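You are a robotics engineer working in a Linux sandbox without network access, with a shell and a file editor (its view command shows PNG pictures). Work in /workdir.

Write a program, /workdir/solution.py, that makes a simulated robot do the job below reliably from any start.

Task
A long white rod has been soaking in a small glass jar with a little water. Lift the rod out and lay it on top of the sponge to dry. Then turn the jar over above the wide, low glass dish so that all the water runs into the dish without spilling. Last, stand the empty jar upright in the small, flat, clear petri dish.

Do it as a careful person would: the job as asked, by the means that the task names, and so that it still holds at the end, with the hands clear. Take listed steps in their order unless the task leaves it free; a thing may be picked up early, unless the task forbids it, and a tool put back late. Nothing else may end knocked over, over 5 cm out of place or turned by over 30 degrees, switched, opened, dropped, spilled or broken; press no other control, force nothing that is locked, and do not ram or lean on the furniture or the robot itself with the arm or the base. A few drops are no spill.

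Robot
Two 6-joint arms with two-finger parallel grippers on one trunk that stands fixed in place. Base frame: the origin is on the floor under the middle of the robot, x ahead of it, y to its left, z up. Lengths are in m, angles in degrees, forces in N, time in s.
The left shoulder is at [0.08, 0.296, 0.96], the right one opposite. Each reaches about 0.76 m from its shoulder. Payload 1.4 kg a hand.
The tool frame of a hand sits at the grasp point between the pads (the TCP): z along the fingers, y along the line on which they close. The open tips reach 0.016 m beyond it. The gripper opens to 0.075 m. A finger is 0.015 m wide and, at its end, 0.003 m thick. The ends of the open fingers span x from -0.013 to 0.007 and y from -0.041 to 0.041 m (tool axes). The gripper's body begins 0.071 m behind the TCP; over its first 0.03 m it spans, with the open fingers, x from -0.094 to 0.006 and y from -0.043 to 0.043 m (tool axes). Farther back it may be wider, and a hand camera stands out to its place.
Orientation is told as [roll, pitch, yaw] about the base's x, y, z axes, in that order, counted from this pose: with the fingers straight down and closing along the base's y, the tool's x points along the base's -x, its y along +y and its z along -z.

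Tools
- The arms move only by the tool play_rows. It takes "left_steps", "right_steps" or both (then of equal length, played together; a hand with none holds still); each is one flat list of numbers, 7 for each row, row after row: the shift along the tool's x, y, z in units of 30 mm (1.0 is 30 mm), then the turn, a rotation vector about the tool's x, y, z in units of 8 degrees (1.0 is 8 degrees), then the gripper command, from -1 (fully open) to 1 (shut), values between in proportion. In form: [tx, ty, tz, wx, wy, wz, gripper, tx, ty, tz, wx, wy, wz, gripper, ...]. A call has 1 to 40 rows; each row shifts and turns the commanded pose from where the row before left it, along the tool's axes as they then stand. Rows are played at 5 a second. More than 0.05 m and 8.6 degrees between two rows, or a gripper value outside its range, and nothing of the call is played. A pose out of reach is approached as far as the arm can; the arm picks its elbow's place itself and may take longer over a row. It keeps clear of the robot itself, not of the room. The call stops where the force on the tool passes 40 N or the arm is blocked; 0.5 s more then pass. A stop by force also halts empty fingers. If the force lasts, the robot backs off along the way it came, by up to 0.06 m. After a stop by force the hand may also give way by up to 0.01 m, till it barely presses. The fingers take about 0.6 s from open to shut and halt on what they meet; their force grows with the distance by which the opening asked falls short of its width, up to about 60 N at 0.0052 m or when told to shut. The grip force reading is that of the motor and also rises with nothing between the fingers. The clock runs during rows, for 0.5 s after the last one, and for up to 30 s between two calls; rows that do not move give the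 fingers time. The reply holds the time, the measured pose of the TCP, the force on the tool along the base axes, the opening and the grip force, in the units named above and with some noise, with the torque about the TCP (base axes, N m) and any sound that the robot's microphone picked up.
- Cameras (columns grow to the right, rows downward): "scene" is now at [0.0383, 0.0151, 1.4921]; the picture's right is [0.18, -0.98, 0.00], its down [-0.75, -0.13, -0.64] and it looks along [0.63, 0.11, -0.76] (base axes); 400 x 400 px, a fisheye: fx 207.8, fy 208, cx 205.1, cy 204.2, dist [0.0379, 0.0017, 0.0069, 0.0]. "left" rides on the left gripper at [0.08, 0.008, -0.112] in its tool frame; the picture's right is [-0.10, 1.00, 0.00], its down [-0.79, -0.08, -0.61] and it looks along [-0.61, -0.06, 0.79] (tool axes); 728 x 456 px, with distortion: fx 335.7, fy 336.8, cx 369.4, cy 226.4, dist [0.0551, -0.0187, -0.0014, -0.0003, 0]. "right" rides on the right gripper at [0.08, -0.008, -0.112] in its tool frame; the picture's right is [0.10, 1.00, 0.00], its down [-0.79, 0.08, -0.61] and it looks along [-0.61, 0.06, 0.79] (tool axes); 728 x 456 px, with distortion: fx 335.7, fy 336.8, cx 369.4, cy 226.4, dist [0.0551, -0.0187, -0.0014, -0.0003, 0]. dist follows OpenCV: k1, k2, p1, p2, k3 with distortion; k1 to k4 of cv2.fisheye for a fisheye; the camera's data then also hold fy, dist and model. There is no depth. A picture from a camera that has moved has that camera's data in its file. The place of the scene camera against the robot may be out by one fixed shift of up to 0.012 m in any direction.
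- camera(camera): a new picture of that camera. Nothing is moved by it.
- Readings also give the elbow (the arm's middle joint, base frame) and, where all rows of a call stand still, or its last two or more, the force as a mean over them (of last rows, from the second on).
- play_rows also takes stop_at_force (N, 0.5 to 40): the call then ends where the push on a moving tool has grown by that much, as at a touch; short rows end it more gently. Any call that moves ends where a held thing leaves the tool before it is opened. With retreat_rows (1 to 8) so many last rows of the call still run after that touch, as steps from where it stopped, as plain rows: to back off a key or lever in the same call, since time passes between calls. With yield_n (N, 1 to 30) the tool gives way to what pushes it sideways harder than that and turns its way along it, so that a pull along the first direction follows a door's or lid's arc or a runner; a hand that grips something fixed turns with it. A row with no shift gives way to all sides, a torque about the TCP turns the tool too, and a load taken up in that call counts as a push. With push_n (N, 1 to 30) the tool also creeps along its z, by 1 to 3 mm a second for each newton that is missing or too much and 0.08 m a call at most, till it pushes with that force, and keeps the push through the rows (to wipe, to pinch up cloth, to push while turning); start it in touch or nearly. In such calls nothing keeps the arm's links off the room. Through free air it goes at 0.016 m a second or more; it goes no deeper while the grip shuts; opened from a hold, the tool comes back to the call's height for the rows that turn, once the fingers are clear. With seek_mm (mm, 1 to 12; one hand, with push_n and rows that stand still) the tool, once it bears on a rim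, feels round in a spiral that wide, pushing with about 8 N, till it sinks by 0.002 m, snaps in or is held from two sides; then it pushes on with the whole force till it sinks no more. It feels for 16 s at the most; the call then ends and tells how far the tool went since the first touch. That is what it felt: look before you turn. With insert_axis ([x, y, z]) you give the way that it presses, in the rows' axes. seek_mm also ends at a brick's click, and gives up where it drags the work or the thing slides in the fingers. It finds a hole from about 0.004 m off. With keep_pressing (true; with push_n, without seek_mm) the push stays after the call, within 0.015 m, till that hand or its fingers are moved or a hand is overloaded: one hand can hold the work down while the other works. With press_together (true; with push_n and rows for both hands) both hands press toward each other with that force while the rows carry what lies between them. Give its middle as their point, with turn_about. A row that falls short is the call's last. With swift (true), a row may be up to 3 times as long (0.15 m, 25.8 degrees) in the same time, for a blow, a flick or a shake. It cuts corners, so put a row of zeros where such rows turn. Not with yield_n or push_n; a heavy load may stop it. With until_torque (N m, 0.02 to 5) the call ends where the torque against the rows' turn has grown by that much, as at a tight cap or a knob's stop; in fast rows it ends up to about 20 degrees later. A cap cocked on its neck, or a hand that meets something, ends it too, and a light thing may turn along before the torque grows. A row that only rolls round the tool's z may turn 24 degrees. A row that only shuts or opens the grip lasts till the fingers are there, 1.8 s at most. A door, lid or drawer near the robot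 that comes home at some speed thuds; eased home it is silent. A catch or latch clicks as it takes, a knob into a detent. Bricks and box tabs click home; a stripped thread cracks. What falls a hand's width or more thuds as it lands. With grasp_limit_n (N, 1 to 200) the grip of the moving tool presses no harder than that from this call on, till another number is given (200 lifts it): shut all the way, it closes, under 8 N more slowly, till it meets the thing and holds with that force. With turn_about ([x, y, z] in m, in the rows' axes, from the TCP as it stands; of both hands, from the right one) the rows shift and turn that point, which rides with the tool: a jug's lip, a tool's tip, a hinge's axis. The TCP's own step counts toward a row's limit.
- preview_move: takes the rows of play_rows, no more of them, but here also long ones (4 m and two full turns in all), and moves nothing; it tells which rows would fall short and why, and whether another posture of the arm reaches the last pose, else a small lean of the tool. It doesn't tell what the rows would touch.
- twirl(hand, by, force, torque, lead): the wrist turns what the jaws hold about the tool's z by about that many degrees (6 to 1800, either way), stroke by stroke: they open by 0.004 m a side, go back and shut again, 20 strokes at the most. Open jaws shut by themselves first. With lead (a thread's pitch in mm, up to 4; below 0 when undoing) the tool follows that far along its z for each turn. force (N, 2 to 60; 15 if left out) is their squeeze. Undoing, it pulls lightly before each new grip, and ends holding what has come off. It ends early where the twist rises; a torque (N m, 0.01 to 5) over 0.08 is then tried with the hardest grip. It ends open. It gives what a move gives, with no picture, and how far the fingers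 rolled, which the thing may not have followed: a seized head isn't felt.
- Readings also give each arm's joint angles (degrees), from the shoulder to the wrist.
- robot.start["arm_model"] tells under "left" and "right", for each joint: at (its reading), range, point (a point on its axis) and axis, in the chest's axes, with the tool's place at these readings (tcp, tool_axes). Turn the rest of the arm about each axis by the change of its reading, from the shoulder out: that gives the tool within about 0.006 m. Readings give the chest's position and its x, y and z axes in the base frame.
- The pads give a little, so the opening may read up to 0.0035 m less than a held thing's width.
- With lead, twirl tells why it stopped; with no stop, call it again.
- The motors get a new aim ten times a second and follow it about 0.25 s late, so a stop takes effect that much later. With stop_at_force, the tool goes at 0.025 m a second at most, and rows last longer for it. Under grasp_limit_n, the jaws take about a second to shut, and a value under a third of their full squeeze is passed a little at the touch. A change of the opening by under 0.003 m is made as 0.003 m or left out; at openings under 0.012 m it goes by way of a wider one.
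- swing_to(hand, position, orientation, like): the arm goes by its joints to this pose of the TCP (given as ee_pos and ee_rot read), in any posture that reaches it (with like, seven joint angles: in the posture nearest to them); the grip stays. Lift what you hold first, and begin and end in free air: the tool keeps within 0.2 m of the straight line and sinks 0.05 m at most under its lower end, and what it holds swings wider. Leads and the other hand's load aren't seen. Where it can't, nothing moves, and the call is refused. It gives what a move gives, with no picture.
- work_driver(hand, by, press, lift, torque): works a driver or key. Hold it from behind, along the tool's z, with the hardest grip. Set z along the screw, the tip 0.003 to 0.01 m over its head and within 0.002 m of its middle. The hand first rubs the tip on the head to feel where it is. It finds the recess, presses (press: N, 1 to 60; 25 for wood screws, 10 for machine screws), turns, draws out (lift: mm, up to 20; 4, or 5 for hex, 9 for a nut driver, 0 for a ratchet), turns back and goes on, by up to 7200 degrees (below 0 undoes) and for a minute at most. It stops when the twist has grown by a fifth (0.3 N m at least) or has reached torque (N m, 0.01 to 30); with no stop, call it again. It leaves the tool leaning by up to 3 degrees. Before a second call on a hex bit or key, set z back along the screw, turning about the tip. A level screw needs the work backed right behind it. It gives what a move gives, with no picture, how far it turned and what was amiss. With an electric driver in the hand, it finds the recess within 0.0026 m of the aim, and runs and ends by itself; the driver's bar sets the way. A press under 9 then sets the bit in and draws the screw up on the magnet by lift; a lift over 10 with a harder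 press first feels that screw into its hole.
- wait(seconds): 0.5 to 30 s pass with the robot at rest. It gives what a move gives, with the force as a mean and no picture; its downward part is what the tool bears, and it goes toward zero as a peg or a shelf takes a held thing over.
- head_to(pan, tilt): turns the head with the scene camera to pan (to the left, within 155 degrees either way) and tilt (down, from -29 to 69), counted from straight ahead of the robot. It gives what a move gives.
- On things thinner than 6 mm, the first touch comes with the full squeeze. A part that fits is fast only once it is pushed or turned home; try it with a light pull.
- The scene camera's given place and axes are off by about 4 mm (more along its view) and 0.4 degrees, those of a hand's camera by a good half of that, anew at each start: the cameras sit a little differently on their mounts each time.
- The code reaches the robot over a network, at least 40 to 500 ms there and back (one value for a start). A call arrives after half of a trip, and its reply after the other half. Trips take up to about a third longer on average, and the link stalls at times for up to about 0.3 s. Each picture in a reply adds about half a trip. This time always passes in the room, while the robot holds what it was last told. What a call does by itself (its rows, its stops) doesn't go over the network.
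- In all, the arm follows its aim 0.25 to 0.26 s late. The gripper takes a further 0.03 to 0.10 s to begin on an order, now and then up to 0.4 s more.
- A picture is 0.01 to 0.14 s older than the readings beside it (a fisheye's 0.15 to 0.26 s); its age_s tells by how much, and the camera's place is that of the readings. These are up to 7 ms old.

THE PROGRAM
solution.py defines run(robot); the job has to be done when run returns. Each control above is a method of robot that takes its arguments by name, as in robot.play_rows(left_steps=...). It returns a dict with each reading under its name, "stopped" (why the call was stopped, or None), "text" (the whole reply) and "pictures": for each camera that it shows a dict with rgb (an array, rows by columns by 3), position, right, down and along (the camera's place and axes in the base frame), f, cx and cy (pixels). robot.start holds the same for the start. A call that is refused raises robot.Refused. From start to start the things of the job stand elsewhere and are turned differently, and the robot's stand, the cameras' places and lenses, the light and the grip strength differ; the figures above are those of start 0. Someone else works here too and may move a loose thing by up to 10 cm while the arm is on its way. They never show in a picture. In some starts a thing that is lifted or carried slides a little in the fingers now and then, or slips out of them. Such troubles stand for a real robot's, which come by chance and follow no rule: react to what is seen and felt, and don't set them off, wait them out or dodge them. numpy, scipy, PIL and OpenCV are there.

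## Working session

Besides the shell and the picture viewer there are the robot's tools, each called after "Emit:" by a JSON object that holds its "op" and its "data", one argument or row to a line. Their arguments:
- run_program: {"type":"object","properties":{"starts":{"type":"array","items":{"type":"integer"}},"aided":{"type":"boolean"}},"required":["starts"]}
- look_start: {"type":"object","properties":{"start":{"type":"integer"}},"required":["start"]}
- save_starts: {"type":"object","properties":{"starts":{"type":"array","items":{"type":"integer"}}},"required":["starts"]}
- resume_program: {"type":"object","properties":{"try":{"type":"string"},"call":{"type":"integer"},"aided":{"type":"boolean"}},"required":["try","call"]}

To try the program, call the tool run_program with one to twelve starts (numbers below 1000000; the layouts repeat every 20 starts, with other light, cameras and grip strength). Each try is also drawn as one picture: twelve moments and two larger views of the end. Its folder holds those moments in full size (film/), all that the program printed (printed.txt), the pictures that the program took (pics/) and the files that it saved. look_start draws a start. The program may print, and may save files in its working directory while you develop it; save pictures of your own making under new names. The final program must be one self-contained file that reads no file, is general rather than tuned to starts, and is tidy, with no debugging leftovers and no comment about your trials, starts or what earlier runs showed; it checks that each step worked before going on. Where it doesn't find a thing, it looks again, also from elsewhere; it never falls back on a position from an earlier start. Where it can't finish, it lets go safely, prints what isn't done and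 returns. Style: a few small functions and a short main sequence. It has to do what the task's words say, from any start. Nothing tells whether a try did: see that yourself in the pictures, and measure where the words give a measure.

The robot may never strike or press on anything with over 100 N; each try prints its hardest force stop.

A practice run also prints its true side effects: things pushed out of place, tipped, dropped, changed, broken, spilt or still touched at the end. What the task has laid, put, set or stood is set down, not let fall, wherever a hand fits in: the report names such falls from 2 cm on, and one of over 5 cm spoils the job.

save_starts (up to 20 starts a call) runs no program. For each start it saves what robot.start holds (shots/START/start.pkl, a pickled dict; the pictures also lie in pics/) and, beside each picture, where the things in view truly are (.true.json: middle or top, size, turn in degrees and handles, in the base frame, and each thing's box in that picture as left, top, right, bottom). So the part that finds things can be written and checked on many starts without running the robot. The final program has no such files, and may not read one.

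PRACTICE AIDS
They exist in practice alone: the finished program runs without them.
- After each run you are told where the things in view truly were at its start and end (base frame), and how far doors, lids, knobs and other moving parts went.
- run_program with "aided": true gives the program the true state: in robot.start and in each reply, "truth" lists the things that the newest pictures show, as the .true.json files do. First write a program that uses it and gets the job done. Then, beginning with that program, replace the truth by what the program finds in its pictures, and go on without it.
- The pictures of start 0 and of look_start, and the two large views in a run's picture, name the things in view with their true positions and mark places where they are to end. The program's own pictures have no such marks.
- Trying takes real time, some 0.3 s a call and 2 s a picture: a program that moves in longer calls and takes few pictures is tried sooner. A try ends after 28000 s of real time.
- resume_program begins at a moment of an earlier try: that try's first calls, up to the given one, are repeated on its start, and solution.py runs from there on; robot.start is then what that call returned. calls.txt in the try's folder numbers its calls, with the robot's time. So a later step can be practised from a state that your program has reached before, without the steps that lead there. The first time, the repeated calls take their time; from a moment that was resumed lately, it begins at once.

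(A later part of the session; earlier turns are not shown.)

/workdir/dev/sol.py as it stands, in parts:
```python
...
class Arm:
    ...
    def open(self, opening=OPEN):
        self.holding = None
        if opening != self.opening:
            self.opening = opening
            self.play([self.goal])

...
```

```bash
cd /workdir; sed -n 900,1290p /tmp/final_080.py
```

```text
                    yield merit + 100 * min(room, 0.025) - abs(spin) - 0.5 * abs(arm.readings([pose])[0, 4]), frame


def lay_rod(arm):
    world = arm.world
    scan(arm)

    def top():
        return at(world["sponge"], SPONGE_H + ROD_R)
    plan = best(rod_layings(arm, top()))
    need(plan, "the sponge can't be reached", Impasse)
    frame = plan[1]
    arm.travel(over(placed(top(), frame, arm.hold), top()))
    confirm(arm, "sponge", shown=0.5)
    arm.move(raised(placed(top(), frame, arm.hold), 0.1), speed=0.08)
    arm.reach(raised(placed(top(), frame, arm.hold), 0.025), speed=0.08)
    confirm(arm, "sponge", shown=0.3)
    release_rod(arm, raised(placed(top(), frame, arm.hold), 0.005))
    world.put("rod on sponge", [0, 0, 0, 0, bearing(frame[:, 0])], doubt=0.6)


def release_rod(arm, pose):
    """Let go just above the rod's bed: a rod that is pressed down shoves the sponge aside."""
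    arm.reach(pose, speed=0.03)
    arm.open(0.014)
    arm.open(0.03)
    arm.move(backed(pose, 0.04), raised(backed(pose, 0.04), 0.05), speed=0.08)


# ---------------------------------------------------------------- the jar

HOLD_HEIGHTS = (0.045, 0.055, 0.065, 0.07, 0.075, 0.085, 0.09, 0.096)
# the hand's roll, pitch and swing in degrees, and its room over the dish in mm
POUR = np.array([(0, 30, 0, 40), (25, 25, 0, 40), (50, 20, 0, 45), (72, 15, 0, 30), (87, 15, 0, 30), (101, 15, 0, 33),
                 (111, 13, 0, 45), (111, -2, 0, 45), (118, -15, 20, 40), (129, -27, 32, 40)]) * [DEG, DEG, DEG, 0.001]


def jar_hold(pitch, height):
    return height * UP, facing(0, pitch)


def jar_stance(arm, point, hold, slack=0.0):
    """Merit (nearly the room) and axes of the best way in and out for a hand on a jar that stands there.
    The arm may fall short of it by slack."""
    options, point = [(-1.0, None)], point - slack * level(arm.toward(point))
    for swing in np.arange(-30, 31, 5) * DEG:
        frame = turn((arm.toward(point) + swing) * UP)
        way = [backed(placed(point, frame, hold), back) for back in (0, 0.03, 0.06)]
        if arm.reaches(*way, raised(way[0], 0.02), margin=DEG):
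            options.append((min(arm.room(way, arm.world.posts("jar"), OPEN), 0.016) - 0.008 * abs(swing), frame))
    return best(options)


def jar_foot(world):
    return at(world["jar"], world["jar"][2])


def petri_floor(world):
    return at(world["petri dish"], PETRI_FLOOR)


def jar_grasps(arm, foot, only_to_shift=False):
    """Merit, hold and axes of the ways to take the jar from there for its next step.
    A low hold leaves it way to slide; a flat hand reaches farthest, but has little room."""
    world = arm.world
    pours = world.jar_is_full and not only_to_shift
    pitches = [*np.arange(19, 41, 1.5)] + ([] if pours else [46, 52, 60]) + ([10, 13, 16] if only_to_shift else [])
    for pitch, height in itertools.product(np.radians(pitches), HOLD_HEIGHTS):
        hold = jar_hold(pitch, height)
        here, frame = jar_stance(arm, foot, hold)
        if here > (-0.005 if only_to_shift else 0.002 if pours else -0.002):
            there = jar_stance(arm, petri_floor(world), hold, slack=-0.002)[0]
            if only_to_shift or (pour_path(arm, hold) if pours else there > -0.002):
                yield here + 0.6 * max(there, 0) - 0.4 * height - 0.01 * abs(pitch - 34 * DEG), hold, frame


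def is_handy(arm, foot):
    """Whether either arm could take the jar from there for its next step."""
    return any(jar_grasps(arm, foot)) or any(jar_grasps(arm.other, foot))


def take_jar(arm):
    world = arm.world
    find(arm, "jar")
    plan = best(jar_grasps(arm, jar_foot(world), only_to_shift=not is_handy(arm, jar_foot(world))))
    need(plan, "the jar can't be taken to its next place", Impasse)
    _, hold, frame = plan
    for approach, back in ((arm.travel, 0.09), (arm.reach, 0.05)):
        approach(backed(placed(jar_foot(world), frame, hold), back))
        arm.settle(0.003)
        confirm(arm, "jar")
    pose = placed(jar_foot(world), frame, hold)
    arm.reach(backed(pose, 0.045))
    arm.reach(pose, speed=0.04)
    arm.grasp("jar", hold, 2 * JAR_R)
    scan(arm)
    lift_jar(arm)
    check_grip(arm, look=True)


def lift_jar(arm):
    pose = arm.pose(arm.goal)
    arm.bear(FULL_JAR if arm.world.jar_is_full else EMPTY_JAR)
    arm.move(*line(pose, raised(pose, 0.03)), speed=0.05)


def check_grip(arm, look=False):
    """The fingers close a little further when the jar slides far between their pads; a picture shows less."""
    is_firm = arm.gap > min(arm.first_gap, 2 * JAR_R - PADS_GIVE) - 0.00015
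    need(is_firm and not (look and seen_hold(arm)[0][2] > arm.hold[0][2] + 0.02), "the jar has slid", Impasse)


def beside_dish(world, point):
    """The nearest point at which jar and fingers are clear of the dish."""
    outward = (point - at(world["dish"])) * [1, 1, 0]
    return point + max(DISH_R + JAR_R + 0.04 - np.linalg.norm(outward), 0) * unit(outward)


def carry(arm, point, frame):
    """Bring the lifted jar above a point, no higher than the way takes: a glass is carried low."""
    here, cargo, rise = arm.pose(arm.goal), cargo_balls("jar", arm.hold), 0.0
    there = np.r_[point[:2], here[0][2]], frame @ arm.hold[1]
    legs = 1 + int(np.linalg.norm(there[0] - here[0]) / 0.05)
    way = [here] + [(beside_dish(arm.world, pos), axes) for pos, axes in line(here, there, 4 * legs)]
    for leg in (way[start:start + 5] for start in range(0, 4 * legs, 4)):
        for rise in np.arange(rise, 0.12, 0.005):
            if arm.room([raised(pose, rise - 0.015) for pose in leg], arm.world.posts(), 2 * JAR_R, cargo) > 0.014:
                break
        arm.move(*(raised(pose, rise) for pose in leg), speed=0.05)
        check_grip(arm, look=True)


def pour_pose(arm, hold, roll, pitch, swing, room, short):
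    """The pose for a stage of the pour with the jar's lip that far short of the dish's middle.
    It allows for a jar that has slid unnoticed from a low hold."""
    azimuth, slid = arm.toward(arm.world["dish"]), raised(hold, max(0.07 - hold[0][2], 0))
    lip = at(arm.world["dish"], 0.2) - short * level(azimuth) - 0.015 * level(azimuth + np.pi / 2)
    axes = facing(azimuth + swing, pitch, -roll)
    frame = axes @ hold[1].T
    downhill = unit(frame[:, 2] * frame[2, 2] - UP)
    pose = placed(lip - JAR_H * frame[:, 2] - JAR_R * np.sin(roll) * downhill, frame, slid)
    cargo = np.vstack([cargo_balls("jar", hold), cargo_balls("jar", slid)])
    for _ in range(4):
        pose = raised(pose, room - arm.room([pose], arm.world.posts("jar"), 2 * JAR_R, cargo))
    return pose


def pour_path(arm, hold):
    """The poses of the pour, as near the dish's middle as the arm gets; none if that isn't near enough,
    or if the fingers would be in the water's way."""
    def nearest(stage, least, most):
        poses = (pour_pose(arm, hold, *stage, short) for short in np.arange(least, most + 0.001, 0.01))
        return next((pose for pose in poses if arm.reaches(pose, margin=DEG)), None)
    if hold[0][2] > JAR_H - 0.03:
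        return None
    for short in np.arange(0, 0.061, 0.01):
        path = [nearest(stage, short, short) for stage in POUR[3:8]]
        if all(path):
            path = [nearest(stage, short, 0.2) for stage in POUR[:3]] + path
            return all(path) and path + [pose for pose in (nearest(stage, short, 0.06) for stage in POUR[8:]) if pose]
    return None


def pour(arm):
    world, dish, path = arm.world, arm.world["dish"], pour_path(arm, arm.hold)

    def check():
        check_grip(arm)
        need(world.is_near("dish", dish), "the dish has moved")
    need(path, "the dish can't be reached", Impasse)
    side = raised(backed(path[0], 0.05), 0.025)[0]
    side = beside_dish(world, side + 0.25 * (arm.pose(arm.goal)[0] - side) * [1, 1, 0])
    carry(arm, side, turn(arm.toward(side) * UP))
    if "dish" not in scan(arm) and world.is_near("dish", dish):
        look_again(arm, "dish")
    check()
    arm.move(*line(arm.pose(arm.goal), (side, path[0][1])), speed=0.08)
    try:
        arm.move(*path[:3], spin=20 * DEG)
        arm.settle(0.006)
        scan(arm)
        check()
        arm.move(*path[3:7], spin=10.5 * DEG, load=EMPTY_JAR)
        arm.move(*path[7:], spin=20 * DEG)
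        arm.robot.wait(seconds=2)
        world.jar_is_full = (arm.pose(arm.q)[1] @ arm.hold[1].T)[2, 2] > np.cos(100 * DEG)
    finally:
        stage = np.argmin([np.linalg.norm(q - arm.goal) for q in arm.readings(path)])
        arm.move(*path[stage::-1])


def hover(arm, point, frame):
    """Bring the jar above a point, high enough for one that has slid down to its rim."""
    arm.travel(raised(placed(point, frame, arm.hold), JAR_H - arm.hold[0][2] + 0.03), speed=0.1)


def lower(arm, pose, low):
    """Lower the jar in steps to that height above a pose, unless it lands: the soft arm then stays behind.
    Returns the height that it got to."""
    start = arm.pose(arm.goal)[0][2] - pose[0][2]
    for height in np.linspace(start, low, max(int((start - low) / 0.008), 0) + 2)[1:]:
        arm.move(raised(pose, height), speed=0.03)
        if arm.height_over(pose) > height + 0.008:
            return arm.height_over(pose)
    return low


def set_down(arm, pose):
    """Lower the jar, give off its weight and press lightly: the soft arm then sinks, unless the jar stands.
    Returns how far above the pose it stands."""
    height, weight = lower(arm, pose, 0.0), arm.load
    for _ in range(6):
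        arm.move(raised(pose, height), speed=0.015)
        before = arm.height_over(pose)
        arm.bear(-1.0)
        height = arm.height_over(pose)
        if before - height < 0.01:
            arm.bear(0.0)
            return height
        arm.bear(weight)
    raise Trouble("the jar didn't come to stand")


def below_jar(arm):
    """The place on the table under the held jar's foot."""
    pos, axes = arm.pose(arm.q)
    return (pos - axes @ arm.hold[1].T @ arm.hold[0])[:2]


def release_jar(arm, floor):
    pose, arm.world["jar"] = arm.pose(arm.q), (*below_jar(arm), floor)
    arm.open()
    arm.world.put("jar", arm.world["jar"], doubt=0.2)
    arm.move(*line(pose, backed(pose, 0.08)), speed=0.06)


def petri_frame(arm):
    """The axes with which the held jar is to stand in the petri dish."""
    room, frame = jar_stance(arm, petri_floor(arm.world), arm.hold, slack=0.006)
    need(room > -0.006, "the petri dish can't be reached", Impasse)
    return frame


def stand_jar(arm, bring):
    """A jar that lands early has slid or is on the petri dish's rim; it is taken afresh.
    The allowance grows a little each time, since the arm may also misread its height."""
    world, frame = arm.world, petri_frame(arm)

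    def target():
        return petri_floor(world) + 0.002 * frame[:, 0]  # the loaded hand droops toward the robot
    bring(arm, target(), frame)
    arm.settle(0.002)
    arm.hold = seen_hold(arm)
    lower(arm, placed(target(), frame, arm.hold), 0.025)
    world.locate(survey(arm, "petri dish"), "petri dish", shown=0.4)
    if set_down(arm, placed(target(), frame, arm.hold)) > 0.006 + 0.001 * world.early_landings:
        world.early_landings += 1
        lift_jar(arm)
        raise Impasse("the jar didn't get down to the petri dish's floor")
    release_jar(arm, PETRI_FLOOR)


# ---------------------------------------------------------------- the job

def free_spots(arm):
    """Points of the table: under the held jar, then from its last place toward the other things."""
    world, home = arm.world, arm.world["jar"][:2]
    others = [world[name][:2] for name in ("sponge", "petri dish", "dish") if name in world.known]
    spots = [below_jar(arm), home] + [home + share * (xy - home) for share in (0.2, 0.35, 0.5, 0.65) for xy in others]
    posts = world.posts("jar")[1:]
    return [at(xy) for xy in spots if clearance(at(xy, 0.005)[None], JAR_R, posts) > 0.01] or [at(home)]


def put_jar_by(arm):
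    plans = [(*jar_stance(arm, point, arm.hold, slack=0.01), point) for point in free_spots(arm)]
    _, frame, point = next((plan for plan in plans if plan[0] > -0.003 and is_handy(arm, plan[2])), best(plans))
    need(frame is not None, "there is no free spot for the jar")
    if np.linalg.norm(point[:2] - below_jar(arm)) > 0.015:
        hover(arm, point, frame)
        arm.settle(0.002)
    arm.hold = seen_hold(arm)
    set_down(arm, placed(point, frame, arm.hold))
    release_jar(arm, 0.0)


def let_go(arm):
    """Set down whatever is held."""
    if arm.holding:
        {"rod": put_rod_back, "jar": put_jar_by}[arm.holding](arm)


def park(arm):
    arm.open()
    arm.travel((ARM_BASE[arm.side] + [0.22, 0, 0.14], facing(0, 55 * DEG)))


def rod_is_drying(arm):
    return not arm.holding and find_rod(arm) == "rod on sponge"


def dry_rod(arm):
    if not arm.holding:
        take_rod(arm)
    lay_rod(arm)


def jar_is_empty(arm):
    return not arm.world.jar_is_full


def empty_jar(arm):
    if not arm.holding:
        take_jar(arm)
    pour(arm)
    need(jar_is_empty(arm), "the jar wasn't turned far enough", Impasse)
    check_grip(arm)
    if jar_stance(arm, petri_floor(arm.world), arm.hold, slack=0.002)[0] < 0.002:
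        let_go(arm)  # the petri dish takes another hold


def jar_is_in_petri_dish(arm):
    if arm.holding:
        return False
    find(arm, "petri dish", "jar")
    return np.linalg.norm(arm.world["jar"][:2] - arm.world["petri dish"]) < PETRI_R - JAR_R + 0.003


def put_jar_in_petri_dish(arm):
    if arm.holding:
        petri_frame(arm)  # out of reach, it isn't worth a look
        find(arm, "petri dish")
        stand_jar(arm, hover)
    else:
        take_jar(arm)
        stand_jar(arm, carry)


def start_afresh(arms):
    """Put down what is held, to take it anew; with nothing held, leave the work to the other arm."""
    if arms[0].holding:
        let_go(arms[0])
    else:
        park(arms[0])
        arms.reverse()


def achieve(arms, is_done, act):
    """Act until the check passes."""
    complaint = None
    for attempts_left in range(12, -1, -1):
        try:
            if isinstance(complaint, Impasse):
                start_afresh(arms)
            if is_done(arms[0]):
                return
            if attempts_left:
                act(arms[0])
                complaint = "it didn't hold"
        except Trouble as trouble:
            complaint = trouble
    raise Trouble(complaint)


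STEPS = [("lay the rod on the sponge", rod_is_drying, dry_rod),
         ("empty the jar into the wide dish", jar_is_empty, empty_jar),
         ("stand the jar in the petri dish", jar_is_in_petri_dish, put_jar_in_petri_dish),
         ("see that the rod still lies on the sponge", rod_is_drying, dry_rod)]


def run(robot):
    world = World()
    arms = [Arm(robot, world, side) for side in ("right", "left")]
    arms[0].other, arms[1].other = arms[1], arms[0]
    left_to_do = list(STEPS)
    try:
        robot.head_to(pan=0, tilt=45)
        scan(arms[0])
        find(arms[0], "sponge", "petri dish", "dish", "jar")
        while left_to_do:
            achieve(arms, *left_to_do[0][1:])
            left_to_do.pop(0)
    except (Trouble, robot.Refused) as trouble:
        print("Not done: %s (%s)." % ("; ".join(step[0] for step in left_to_do), trouble))
    try:
        let_go(arms[0])
        park(arms[0])
    except (Trouble, robot.Refused) as trouble:
        print("The hand isn't clear: %s." % trouble)
```

Emit:
{"op": "run_program", "data": {
  "starts": [1020,1021,1022,1023,1024,1025,1026,1027,1028,1029]
}}

```text
start 1020: the program ran to its end; ended at 287 s after 109 calls; force stops 0; side effects: none; picture: runs/083_start1020/film.png
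truly, at the start (base frame, m): white stirring rod middle [0.616, -0.064, 0.98], turned -45.0 degrees; sponge middle [0.492, -0.116, 0.896]; rod jar middle [0.601, -0.049, 0.935], turned -45.0 degrees; crystallising dish middle [0.506, 0.144, 0.922], turned 50.0 degrees; petri dish middle [0.618, -0.192, 0.887], turned 109.0 degrees; lab wipes box middle [0.51, 0.433, 1.051], turned -56.0 degrees; masking tape roll middle [0.736, -0.29, 0.904], turned -45.0 degrees
truly, at the end (base frame, m): white stirring rod middle [0.491, -0.114, 0.916], turned -169.0 degrees; sponge middle [0.492, -0.116, 0.896]; rod jar middle [0.618, -0.193, 0.939], turned -50.0 degrees; crystallising dish middle [0.506, 0.144, 0.922], turned 50.0 degrees; petri dish middle [0.618, -0.192, 0.887], turned 109.0 degrees; lab wipes box middle [0.51, 0.433, 1.051], turned -56.0 degrees

start 1021: the program ran to its end; ended at 294 s after 111 calls; force stops 0; side effects: none; picture: runs/083_start1021/film.png
truly, at the start (base frame, m): white stirring rod middle [0.651, -0.029, 0.98], turned -45.0 degrees; sponge middle [0.513, 0.01, 0.896]; rod jar middle [0.636, -0.014, 0.935], turned -45.0 degrees; crystallising dish middle [0.59, 0.185, 0.922], turned -127.0 degrees; petri dish middle [0.652, -0.175, 0.887], turned -57.0 degrees; lab wipes box middle [0.545, 0.468, 1.051], turned -56.0 degrees; masking tape roll middle [0.771, -0.255, 0.904], turned -45.0 degrees
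truly, at the end (base frame, m): white stirring rod middle [0.514, 0.01, 0.916], turned -149.0 degrees; sponge middle [0.513, 0.01, 0.896]; rod jar middle [0.656, -0.177, 0.939], turned -60.0 degrees; crystallising dish middle [0.59, 0.185, 0.922], turned -127.0 degrees; petri dish middle [0.652, -0.175, 0.887], turned -57.0 degrees; lab wipes box middle [0.545, 0.468, 1.051], turned -56.0 degrees

start 1022: the program ran to its end; ended at 377 s after 151 calls; force stops 0; side effects: none; picture: runs/083_start1022/film.png
truly, at the start (base frame, m): white stirring rod middle [0.651, -0.029, 0.98], turned -45.0 degrees; sponge middle [0.583, -0.146, 0.896]; rod jar middle [0.636, -0.014, 0.935], turned -45.0 degrees; crystallising dish middle [0.583, 0.156, 0.922], turned -42.0 degrees; petri dish middle [0.728, -0.108, 0.887], turned 132.0 degrees; lab wipes box middle [0.545, 0.468, 1.051], turned -56.0 degrees; masking tape roll middle [0.771, -0.255, 0.904], turned -45.0 degrees
truly, at the end (base frame, m): white stirring rod middle [0.588, -0.155, 0.916], turned 39.0 degrees; sponge middle [0.583, -0.146, 0.896]; rod jar middle [0.731, -0.108, 0.939], turned -40.0 degrees; crystallising dish middle [0.583, 0.156, 0.922], turned -42.0 degrees; petri dish middle [0.733, -0.107, 0.887], turned 132.0 degrees; lab wipes box middle [0.545, 0.468, 1.051], turned -56.0 degrees

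start 1023: the program ran to its end; ended at 447 s after 179 calls; force stops 0; side effects: none; picture: runs/083_start1023/film.png
truly, at the start (base frame, m): white stirring rod middle [0.686, 0.007, 0.98], turned -45.0 degrees; sponge middle [0.584, -0.048, 0.896]; rod jar middle [0.672, 0.021, 0.935], turned -45.0 degrees; crystallising dish middle [0.658, 0.223, 0.922], turned 50.0 degrees; petri dish middle [0.627, -0.176, 0.887], turned 38.0 degrees; lab wipes box middle [0.581, 0.504, 1.051], turned -56.0 degrees; masking tape roll middle [0.806, -0.22, 0.904], turned -45.0 degrees
truly, at the end (base frame, m): white stirring rod middle [0.587, -0.048, 0.916], turned 50.0 degrees; sponge middle [0.584, -0.048, 0.896]; rod jar middle [0.628, -0.181, 0.939], turned -70.0 degrees; crystallising dish middle [0.658, 0.223, 0.922], turned 50.0 degrees; petri dish middle [0.628, -0.176, 0.887], turned 38.0 degrees; lab wipes box middle [0.581, 0.504, 1.051], turned -56.0 degrees

start 1024: the program ran to its end; ended at 311 s after 116 calls; force stops 0; side effects: none; picture: runs/083_start1024/film.png
truly, at the start (base frame, m): white stirring rod middle [0.651, -0.029, 0.98], turned -45.0 degrees; sponge middle [0.501, 0.001, 0.896]; rod jar middle [0.636, -0.014, 0.935], turned -45.0 degrees; crystallising dish middle [0.596, 0.185, 0.922], turned 30.0 degrees; petri dish middle [0.553, -0.177, 0.887], turned 48.0 degrees; lab wipes box middle [0.545, 0.468, 1.051], turned -56.0 degrees; masking tape roll middle [0.771, -0.255, 0.904], turned -45.0 degrees
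truly, at the end (base frame, m): white stirring rod middle [0.499, 0.002, 0.916], turned 50.0 degrees; sponge middle [0.501, 0.001, 0.896]; rod jar middle [0.555, -0.177, 0.939], turned -62.0 degrees; crystallising dish middle [0.596, 0.185, 0.922], turned 30.0 degrees; petri dish middle [0.553, -0.177, 0.887], turned 48.0 degrees; lab wipes box middle [0.545, 0.468, 1.051], turned -56.0 degrees

start 1025: the program ran to its end; ended at 475 s after 202 calls; force stops 0; side effects: none; picture: runs/083_start1025/film.png
truly, at the start (base frame, m): white stirring rod middle [0.651, -0.029, 0.98], turned -45.0 degrees; sponge middle [0.515, -0.084, 0.896]; rod jar middle [0.636, -0.014, 0.935], turned -45.0 degrees; crystallising dish middle [0.602, 0.195, 0.922], turned -37.0 degrees; petri dish middle [0.632, -0.16, 0.887], turned -132.0 degrees; lab wipes box middle [0.545, 0.468, 1.051], turned -56.0 degrees; masking tape roll middle [0.771, -0.255, 0.904], turned -45.0 degrees
truly, at the end (base frame, m): white stirring rod middle [0.517, -0.082, 0.916], turned -170.0 degrees; sponge middle [0.516, -0.084, 0.896]; rod jar middle [0.63, -0.16, 0.939], turned -58.0 degrees; crystallising dish middle [0.602, 0.195, 0.922], turned -37.0 degrees; petri dish middle [0.628, -0.16, 0.887], turned -132.0 degrees; lab wipes box middle [0.545, 0.468, 1.051], turned -56.0 degrees
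truly, parts that move: grey spray bottle trigger turns from 0 (shut) to 20 (open) degrees: -0 at the start, -0 to -0 on the way, -0 at the end

start 1026: the program ran to its end; ended at 325 s after 119 calls; force stops 0; side effects: none; picture: runs/083_start1026/film.png
truly, at the start (base frame, m): white stirring rod middle [0.651, -0.099, 0.98], turned -45.0 degrees; sponge middle [0.503, -0.075, 0.896]; rod jar middle [0.636, -0.085, 0.935], turned -45.0 degrees; crystallising dish middle [0.562, 0.109, 0.922], turned -45.0 degrees; petri dish middle [0.549, -0.258, 0.887], turned 30.0 degrees; lab wipes box middle [0.545, 0.398, 1.051], turned -56.0 degrees; masking tape roll middle [0.771, -0.326, 0.904], turned -45.0 degrees; grey spray bottle middle [0.607, 0.573, 1.035], turned -55.0 degrees
truly, at the end (base frame, m): white stirring rod middle [0.508, -0.073, 0.916], turned 50.0 degrees; sponge middle [0.503, -0.075, 0.896]; rod jar middle [0.55, -0.258, 0.939], turned -70.0 degrees; crystallising dish middle [0.562, 0.109, 0.922], turned -45.0 degrees; petri dish middle [0.55, -0.258, 0.887], turned 30.0 degrees; lab wipes box middle [0.545, 0.398, 1.051], turned -56.0 degrees; grey spray bottle middle [0.607, 0.573, 1.035], turned -55.0 degrees

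start 1027: the program ran to its end; ended at 288 s after 112 calls; force stops 0; side effects: none; picture: runs/083_start1027/film.png
truly, at the start (base frame, m): white stirring rod middle [0.651, -0.029, 0.98], turned -45.0 degrees; sponge middle [0.532, -0.124, 0.896]; rod jar middle [0.636, -0.014, 0.935], turned -45.0 degrees; crystallising dish middle [0.562, 0.18, 0.922], turned -45.0 degrees; petri dish middle [0.674, -0.172, 0.887], turned 118.0 degrees; lab wipes box middle [0.545, 0.468, 1.051], turned -56.0 degrees; masking tape roll middle [0.771, -0.255, 0.904], turned -45.0 degrees
truly, at the end (base frame, m): white stirring rod middle [0.529, -0.125, 0.916], turned -169.0 degrees; sponge middle [0.532, -0.124, 0.896]; rod jar middle [0.676, -0.172, 0.939], turned -61.0 degrees; crystallising dish middle [0.562, 0.18, 0.922], turned -45.0 degrees; petri dish middle [0.674, -0.172, 0.887], turned 117.0 degrees; lab wipes box middle [0.545, 0.468, 1.051], turned -56.0 degrees

start 1028: the program ran to its end; ended at 331 s after 116 calls; force stops 0; side effects: none; picture: runs/083_start1028/film.png
truly, at the start (base frame, m): white stirring rod middle [0.686, -0.064, 0.98], turned -45.0 degrees; sponge middle [0.576, -0.098, 0.896]; rod jar middle [0.672, -0.049, 0.935], turned -45.0 degrees; crystallising dish middle [0.63, 0.125, 0.922], turned 48.0 degrees; petri dish middle [0.634, -0.247, 0.887], turned -110.0 degrees; lab wipes box middle [0.581, 0.433, 1.051], turned -56.0 degrees; masking tape roll middle [0.806, -0.29, 0.904], turned -45.0 degrees
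truly, at the end (base frame, m): white stirring rod middle [0.575, -0.095, 0.916], turned -179.0 degrees; sponge middle [0.576, -0.098, 0.896]; rod jar middle [0.636, -0.247, 0.939], turned -67.0 degrees; crystallising dish middle [0.63, 0.125, 0.922], turned 47.0 degrees; petri dish middle [0.633, -0.247, 0.887], turned -110.0 degrees; lab wipes box middle [0.581, 0.433, 1.051], turned -56.0 degrees

start 1029: the program ran to its end; ended at 324 s after 118 calls; force stops 0; side effects: none; picture: runs/083_start1029/film.png
truly, at the start (base frame, m): white stirring rod middle [0.651, -0.029, 0.98], turned -45.0 degrees; sponge middle [0.499, -0.022, 0.896]; rod jar middle [0.636, -0.014, 0.935], turned -45.0 degrees; crystallising dish middle [0.562, 0.18, 0.922], turned -45.0 degrees; petri dish middle [0.552, -0.19, 0.887], turned 123.0 degrees; lab wipes box middle [0.545, 0.468, 1.051], turned -56.0 degrees; masking tape roll middle [0.771, -0.255, 0.904], turned -45.0 degrees
truly, at the end (base frame, m): white stirring rod middle [0.502, -0.028, 0.916], turned 50.0 degrees; sponge middle [0.499, -0.022, 0.896]; rod jar middle [0.552, -0.19, 0.939], turned -59.0 degrees; crystallising dish middle [0.562, 0.18, 0.922], turned -45.0 degrees; petri dish middle [0.551, -0.19, 0.887], turned 123.0 degrees; lab wipes box middle [0.545, 0.468, 1.051], turned -56.0 degrees
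truly, parts that move: grey spray bottle trigger turns from 0 (shut) to 20 (open) degrees: -0 at the start, -0 to -0 on the way, -0 at the end
```

```bash
cd /workdir; for d in runs/083_start10*; do echo "$d: [$(cat $d/printed.txt)]"; done; ls runs/083_start1025 runs/083_start1025/film; cmp solution.py /tmp/final_080.py && echo "solution.py is the clean file"; grep -n "open(\"\|np.load\|pickle\|truth\|imwrite" solution.py
```

```text
runs/083_start1020: []
runs/083_start1021: []
runs/083_start1022: []
runs/083_start1023: []
runs/083_start1024: []
runs/083_start1025: []
runs/083_start1026: []
runs/083_start1027: []
runs/083_start1028: []
runs/083_start1029: []
runs/083_start1025:
calls.txt
film
film.png
pics
printed.txt
solution.py

runs/083_start1025/film:
00_0s.png
01_22s.png
02_49s.png
03_80s.png
04_114s.png
05_174s.png
06_227s.png
07_323s.png
08_350s.png
09_381s.png
10_457s.png
11_475s.png
solution.py is the clean file
```

View /workdir/runs/083_start1025/film.png

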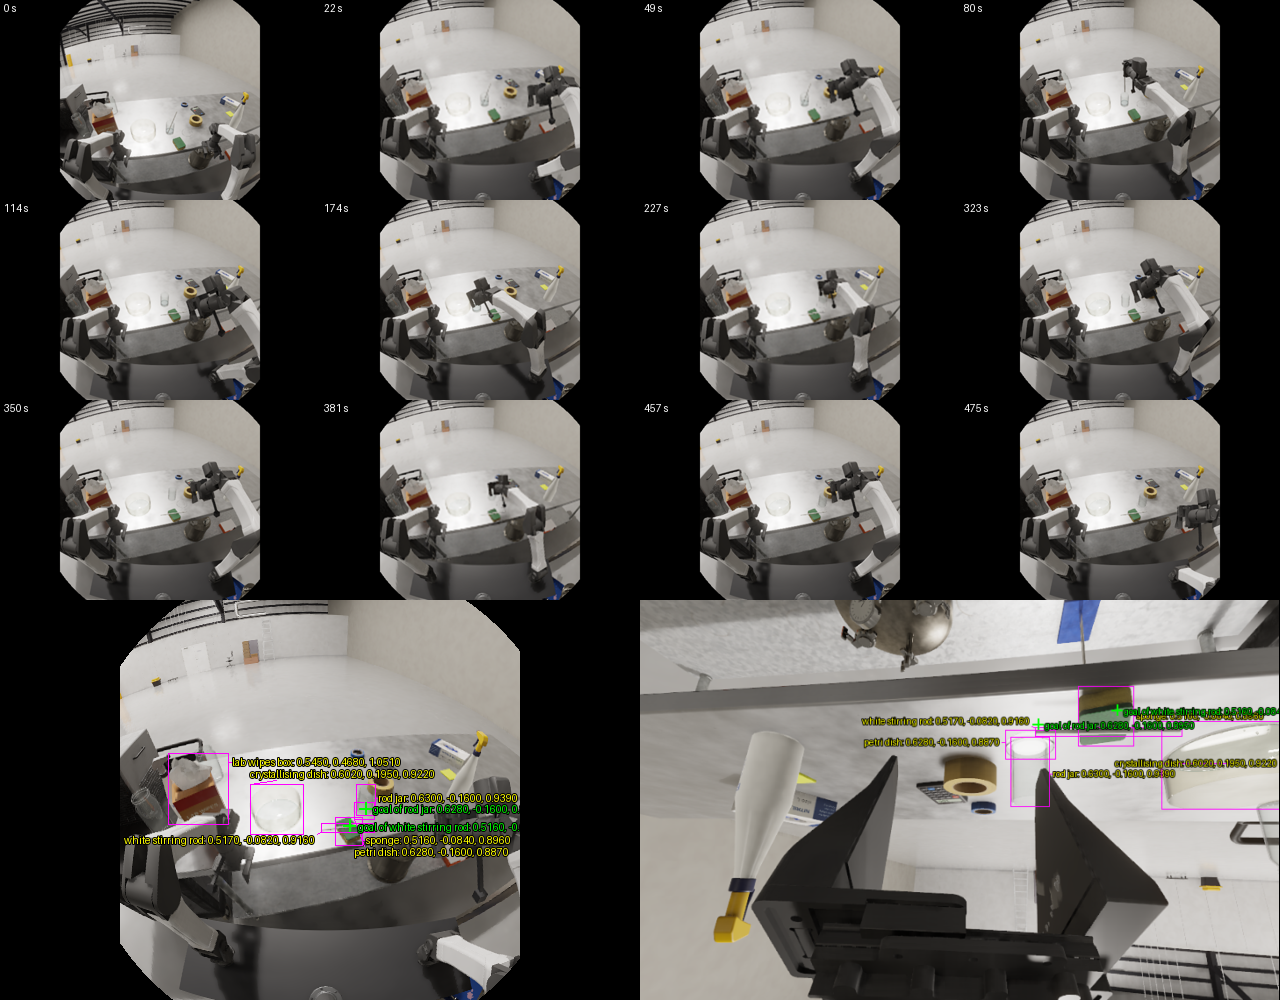

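```bash
cd /workdir; ls runs/083_start1020/pics | tr '\n' ' '; echo; cut -c1-130 runs/083_start1020/calls.txt | sed -n '48,100p'; ls runs/083_start1020/pics/*.json | head -1 | xargs cat
```

```text
000_left.json 000_left.png 000_right.json 000_right.png 000_scene.json 000_scene.png 002_scene.json 002_scene.png 005_scene.json 005_scene.png 006_right.json 006_right.png 009_scene.json 009_scene.png 010_right.json 010_right.png 013_scene.json 013_scene.png 014_right.json 014_right.png 017_scene.json 017_scene.png 018_right.json 018_right.png 021_scene.json 021_scene.png 022_right.json 022_right.png 025_scene.json 025_scene.png 026_right.json 026_right.png 029_scene.json 029_scene.png 030_right.json 030_right.png 033_right.json 033_right.png 035_right.json 035_right.png 042_scene.json 042_scene.png 045_right.json 045_right.png 049_right.json 049_right.png 060_scene.json 060_scene.png 061_right.json 061_right.png 064_scene.json 064_scene.png 065_right.json 065_right.png 068_right.json 068_right.png 073_right.json 073_right.png 079_scene.json 079_scene.png 082_right.json 082_right.png 085_right.json 085_right.png 087_right.json 087_right.png 088_scene.json 088_scene.png 092_scene.json 092_scene.png 100_scene.json 100_scene.png 101_right.json 101_right.png 104_right.json 104_right.png 115_right.json 115_right.png 128_scene.json 128_scene.png 129_right.json 129_right.png 131_scene.json 131_scene.png 132_right.json 132_right.png 134_scene.json 134_scene.png 135_right.json 135_right.png 
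48 120.2 s camera
49 122.2 s camera
50 134.5 s play_rows
51 134.7 s camera
52 138.8 s play_rows
53 140.5 s play_rows
54 142.2 s play_rows
55 142.3 s camera
56 145.7 s play_rows
57 147.4 s play_rows
58 150.6 s play_rows
59 152.3 s play_rows
60 152.4 s camera
61 156.1 s play_rows
62 158.8 s play_rows
63 158.9 s camera
64 163.5 s play_rows
65 163.7 s camera
66 169.2 s play_rows
67 169.3 s camera
68 171.0 s camera
69 175.7 s play_rows
70 181.6 s play_rows
71 181.7 s camera
72 190.6 s play_rows
73 195.7 s play_rows
74 198.4 s wait
75 206.2 s play_rows
76 211.2 s play_rows
77 211.3 s camera
78 212.4 s camera
79 218.4 s play_rows
80 220.1 s play_rows
81 220.2 s camera
82 224.1 s play_rows
83 226.6 s play_rows
84 229.0 s play_rows
85 231.5 s play_rows
86 234.0 s play_rows
87 236.4 s play_rows
88 238.9 s play_rows
89 241.4 s play_rows
90 241.5 s camera
91 244.4 s play_rows
92 246.9 s play_rows
93 249.4 s play_rows
94 251.8 s play_rows
95 254.1 s play_rows
96 256.8 s play_rows
97 259.4 s play_rows
98 261.1 s play_rows
99 264.6 s play_rows
100 268.1 s play_rows
{"position": [0.2188, 0.2528, 0.9953], "right": [0.0968, 0.9953, -0.0061], "down": [0.7851, -0.0727, 0.6151], "along": [0.6118, -0.0644, -0.7884], "f": 335.7, "cx": 369.4, "cy": 226.4, "fy": 336.8, "dist": [0.0551, -0.0187, -0.0014, -0.0003, 0], "model": "radial", "age_s": 0.034}
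```

```bash
cd /workdir; cat > dev/endcheck.py <<'E'
import glob, os, re, cv2, numpy as np
rows=[]
for d in sorted(glob.glob('runs/083_start10*')):
    fs=sorted(glob.glob(d+'/pics/*.png'))
    names=[os.path.basename(f) for f in fs]
    # pictures in order <-> camera calls in order
    calls=[l.split() for l in open(d+'/calls.txt')]
    cams=[i for i,c in enumerate(calls) if c[-1]=='camera']
    w=[i for i,c in enumerate(calls) if c[-1]=='wait']
    pics=[f for f in fs if not os.path.basename(f).startswith('000')]
    print(d,len(cams),len(pics),[calls[i][1] for i in w])
    k=sum(c<w[0] for c in cams)
    before=[f for f in pics[:k] if 'scene' not in f]
    after=[f for f in pics[k:] if 'scene' not in f]
    print('  ',[os.path.basename(f) for f in before[-3:]],[os.path.basename(f) for f in after[:4]])
    ims=[cv2.imread(f) for f in (before[-1],after[0],after[1])]
    ims=[cv2.resize(i[::-1,::-1],(364,228),interpolation=cv2.INTER_AREA) for i in ims]
    r=np.hstack(ims).copy(); cv2.putText(r,d[-4:],(5,20),0,0.7,(0,0,255),2); rows.append(r)
cv2.imwrite('m0.png',np.vstack(rows[:5])); cv2.imwrite('m1.png',np.vstack(rows[5:]))
E
python3 dev/endcheck.py
```

```text
runs/083_start1020 42 42 ['198.4']
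   ['082_right.png', '085_right.png', '087_right.png'] ['101_right.png', '104_right.png', '115_right.png', '129_right.png']
runs/083_start1021 43 43 ['204.6']
   ['085_right.png', '087_right.png', '090_right.png'] ['104_right.png', '107_right.png', '118_right.png', '132_right.png']
runs/083_start1022 55 55 ['204.6']
   ['088_right.png', '090_right.png', '093_right.png'] ['106_right.png', '129_right.png', '132_right.png', '135_right.png']
runs/083_start1023 67 67 ['229.9']
   ['096_left.png', '098_left.png', '102_left.png'] ['116_left.png', '139_left.png', '142_left.png', '145_left.png']
runs/083_start1024 43 43 ['219.4']
   ['090_right.png', '092_right.png', '095_right.png'] ['108_right.png', '111_right.png', '123_right.png', '135_right.png']
runs/083_start1025 70 70 ['201.8']
   ['089_right.png', '091_right.png', '094_right.png'] ['109_right.png', '111_right.png', '120_right.png', '138_right.png']
runs/083_start1026 42 42 ['226.5']
   ['092_right.png', '095_right.png', '097_right.png'] ['112_right.png', '115_right.png', '127_right.png', '141_right.png']
runs/083_start1027 43 43 ['201.8']
   ['086_right.png', '088_right.png', '091_right.png'] ['105_right.png', '109_right.png', '119_right.png', '132_right.png']
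runs/083_start1028 43 43 ['232.5']
   ['090_right.png', '092_right.png', '095_right.png'] ['110_right.png', '114_right.png', '124_right.png', '137_right.png']
runs/083_start1029 43 43 ['230.2']
   ['093_right.png', '095_right.png', '098_right.png'] ['111_right.png', '115_right.png', '126_right.png', '138_right.png']
```

View /workdir/m0.png

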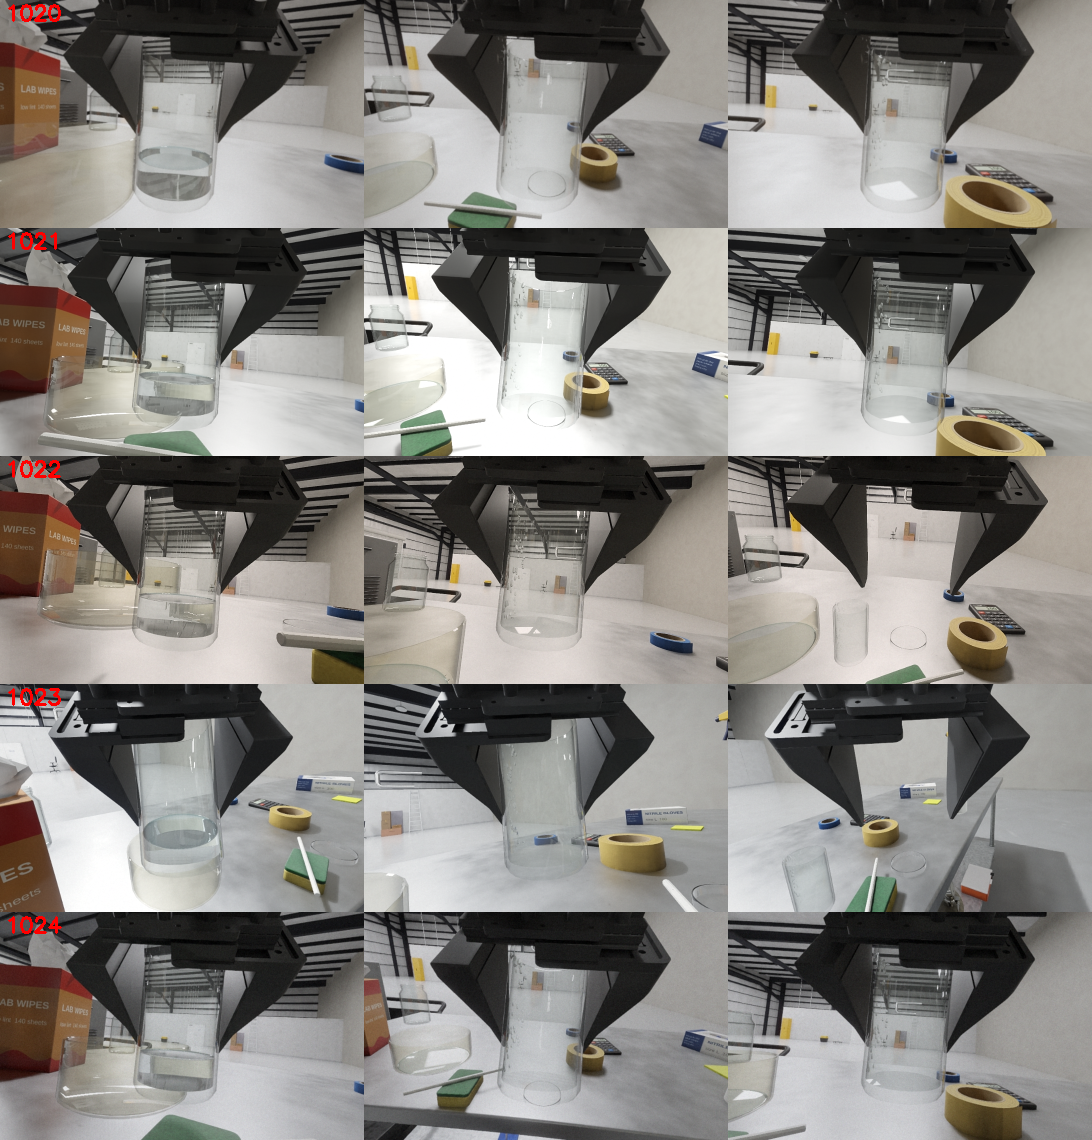

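View /workdir/m1.png

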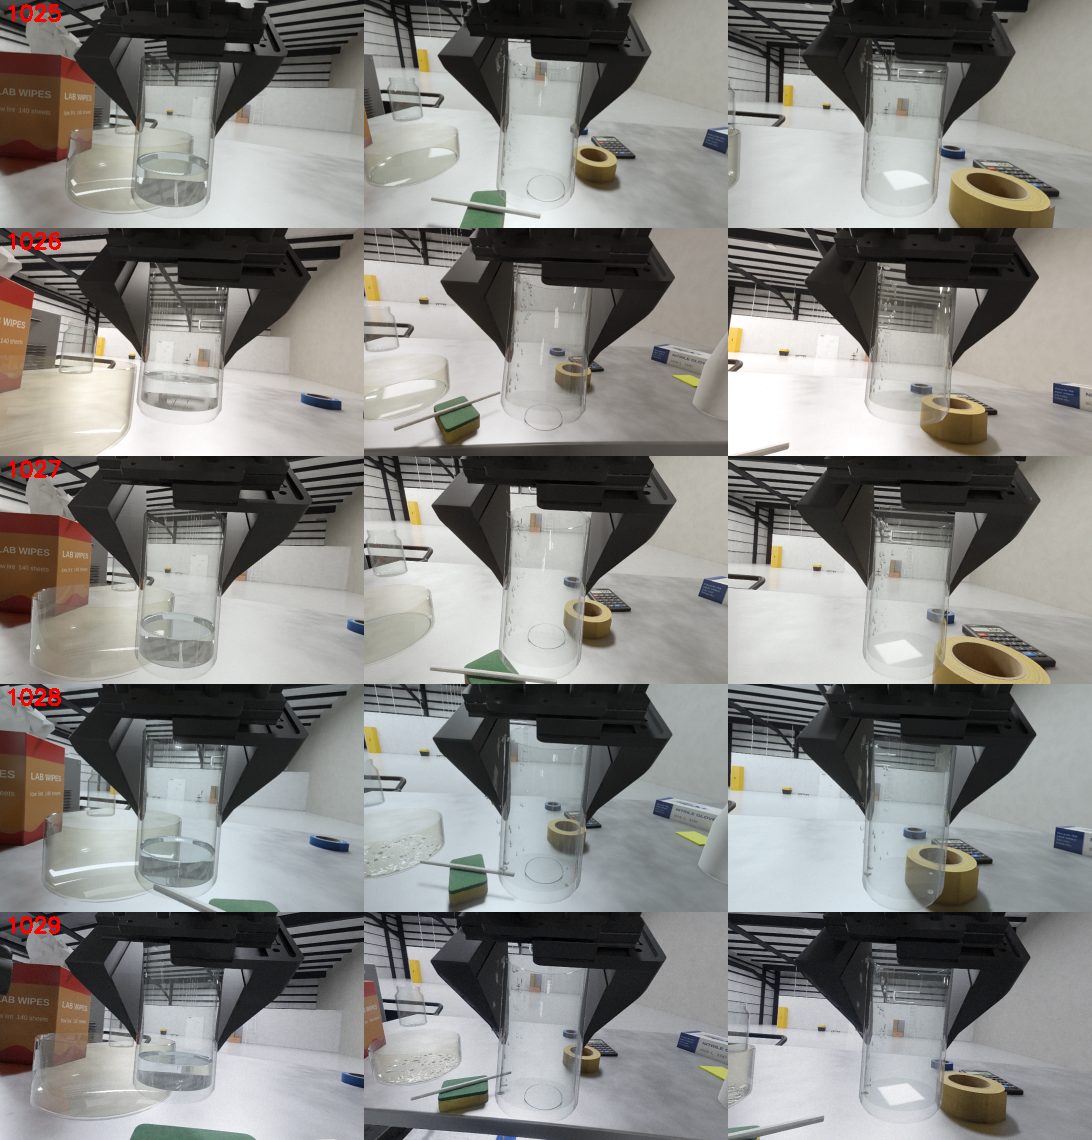

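```bash
cd /workdir; python3 - <<'E'
import glob, os, cv2, numpy as np
d='runs/083_start1025'
fs=[f for f in sorted(glob.glob(d+'/pics/*.png')) if 'scene' not in f and int(os.path.basename(f)[:3])>=109]
print([os.path.basename(f) for f in fs])
ims=[]
for f in fs[:20]:
    i=cv2.resize(cv2.imread(f)[::-1,::-1],(364,228),interpolation=cv2.INTER_AREA).copy(); cv2.putText(i,os.path.basename(f)[:3],(5,20),0,0.7,(0,0,255),2); ims.append(i)
while len(ims)%4: ims.append(0*ims[0])
cv2.imwrite('m2.png',np.vstack([np.hstack(ims[k:k+4]) for k in range(0,len(ims),4)]))
E
sed -n '84,135p' runs/083_start1025/calls.txt | tr '\n' ';'
```

```text
['109_right.png', '111_right.png', '120_right.png', '138_right.png', '156_right.png', '159_right.png', '162_right.png', '164_right.png', '167_right.png', '170_right.png', '173_right.png', '176_right.png', '179_right.png', '181_right.png', '186_right.png', '199_right.png', '201_right.png', '203_right.png', '205_right.png', '209_right.png', '212_right.png', '228_right.png', '231_right.png', '234_right.png']
84 214.2 s camera;85 215.2 s camera;86 221.0 s play_rows;87 221.1 s camera;88 224.6 s play_rows;89 227.0 s play_rows;90 229.3 s play_rows;91 231.7 s play_rows;92 234.1 s play_rows;93 236.4 s play_rows;94 238.8 s play_rows;95 238.8 s camera;96 241.5 s play_rows;97 243.8 s play_rows;98 246.2 s play_rows;99 248.6 s play_rows;100 251.1 s play_rows;101 253.7 s play_rows;102 256.2 s play_rows;103 258.8 s play_rows;104 261.6 s play_rows;105 267.8 s play_rows;106 269.4 s play_rows;107 270.9 s play_rows;108 272.5 s play_rows;109 274.1 s play_rows;110 274.1 s camera;111 278.0 s play_rows;112 280.4 s play_rows;113 282.7 s play_rows;114 285.1 s play_rows;115 287.5 s play_rows;116 289.8 s play_rows;117 292.2 s play_rows;118 294.5 s play_rows;119 296.7 s play_rows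;120 299.2 s play_rows;121 301.8 s play_rows;122 303.4 s play_rows;123 306.9 s play_rows;124 310.5 s play_rows;125 310.6 s camera;126 312.1 s camera;127 316.7 s play_rows;128 316.8 s camera;129 318.4 s camera;130 322.5 s play_rows;131 322.6 s camera;132 324.3 s camera;133 333.2 s play_rows;134 333.2 s camera;135 337.5 s play_rows;
```

View /workdir/m2.png

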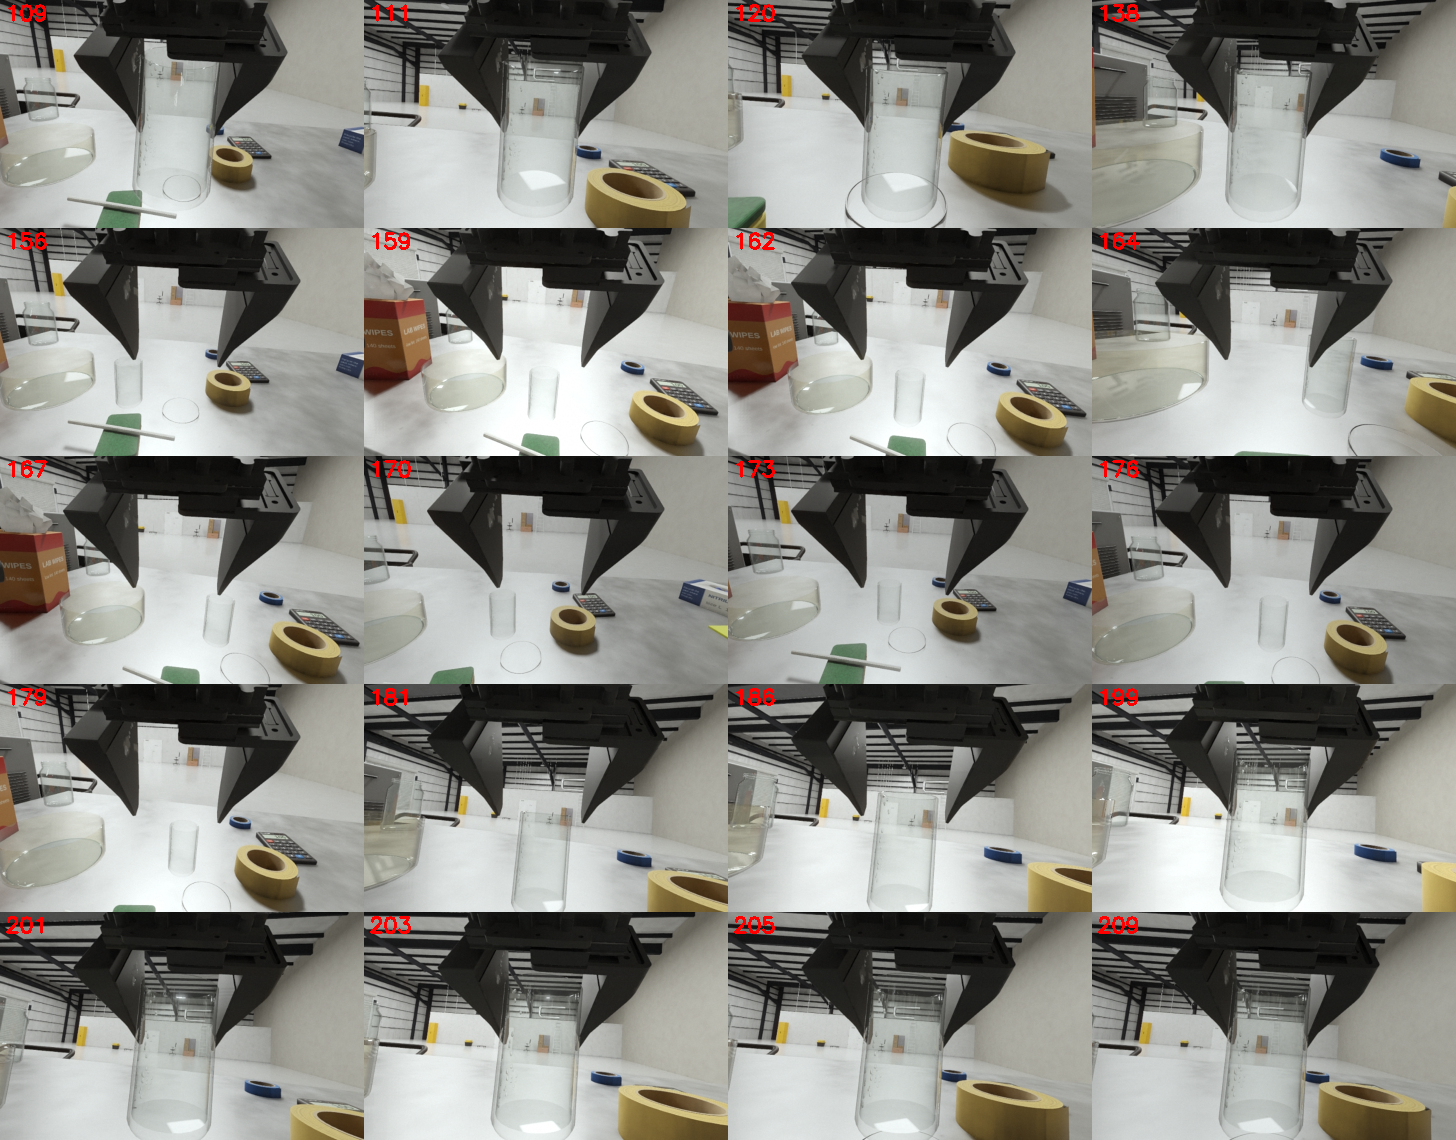

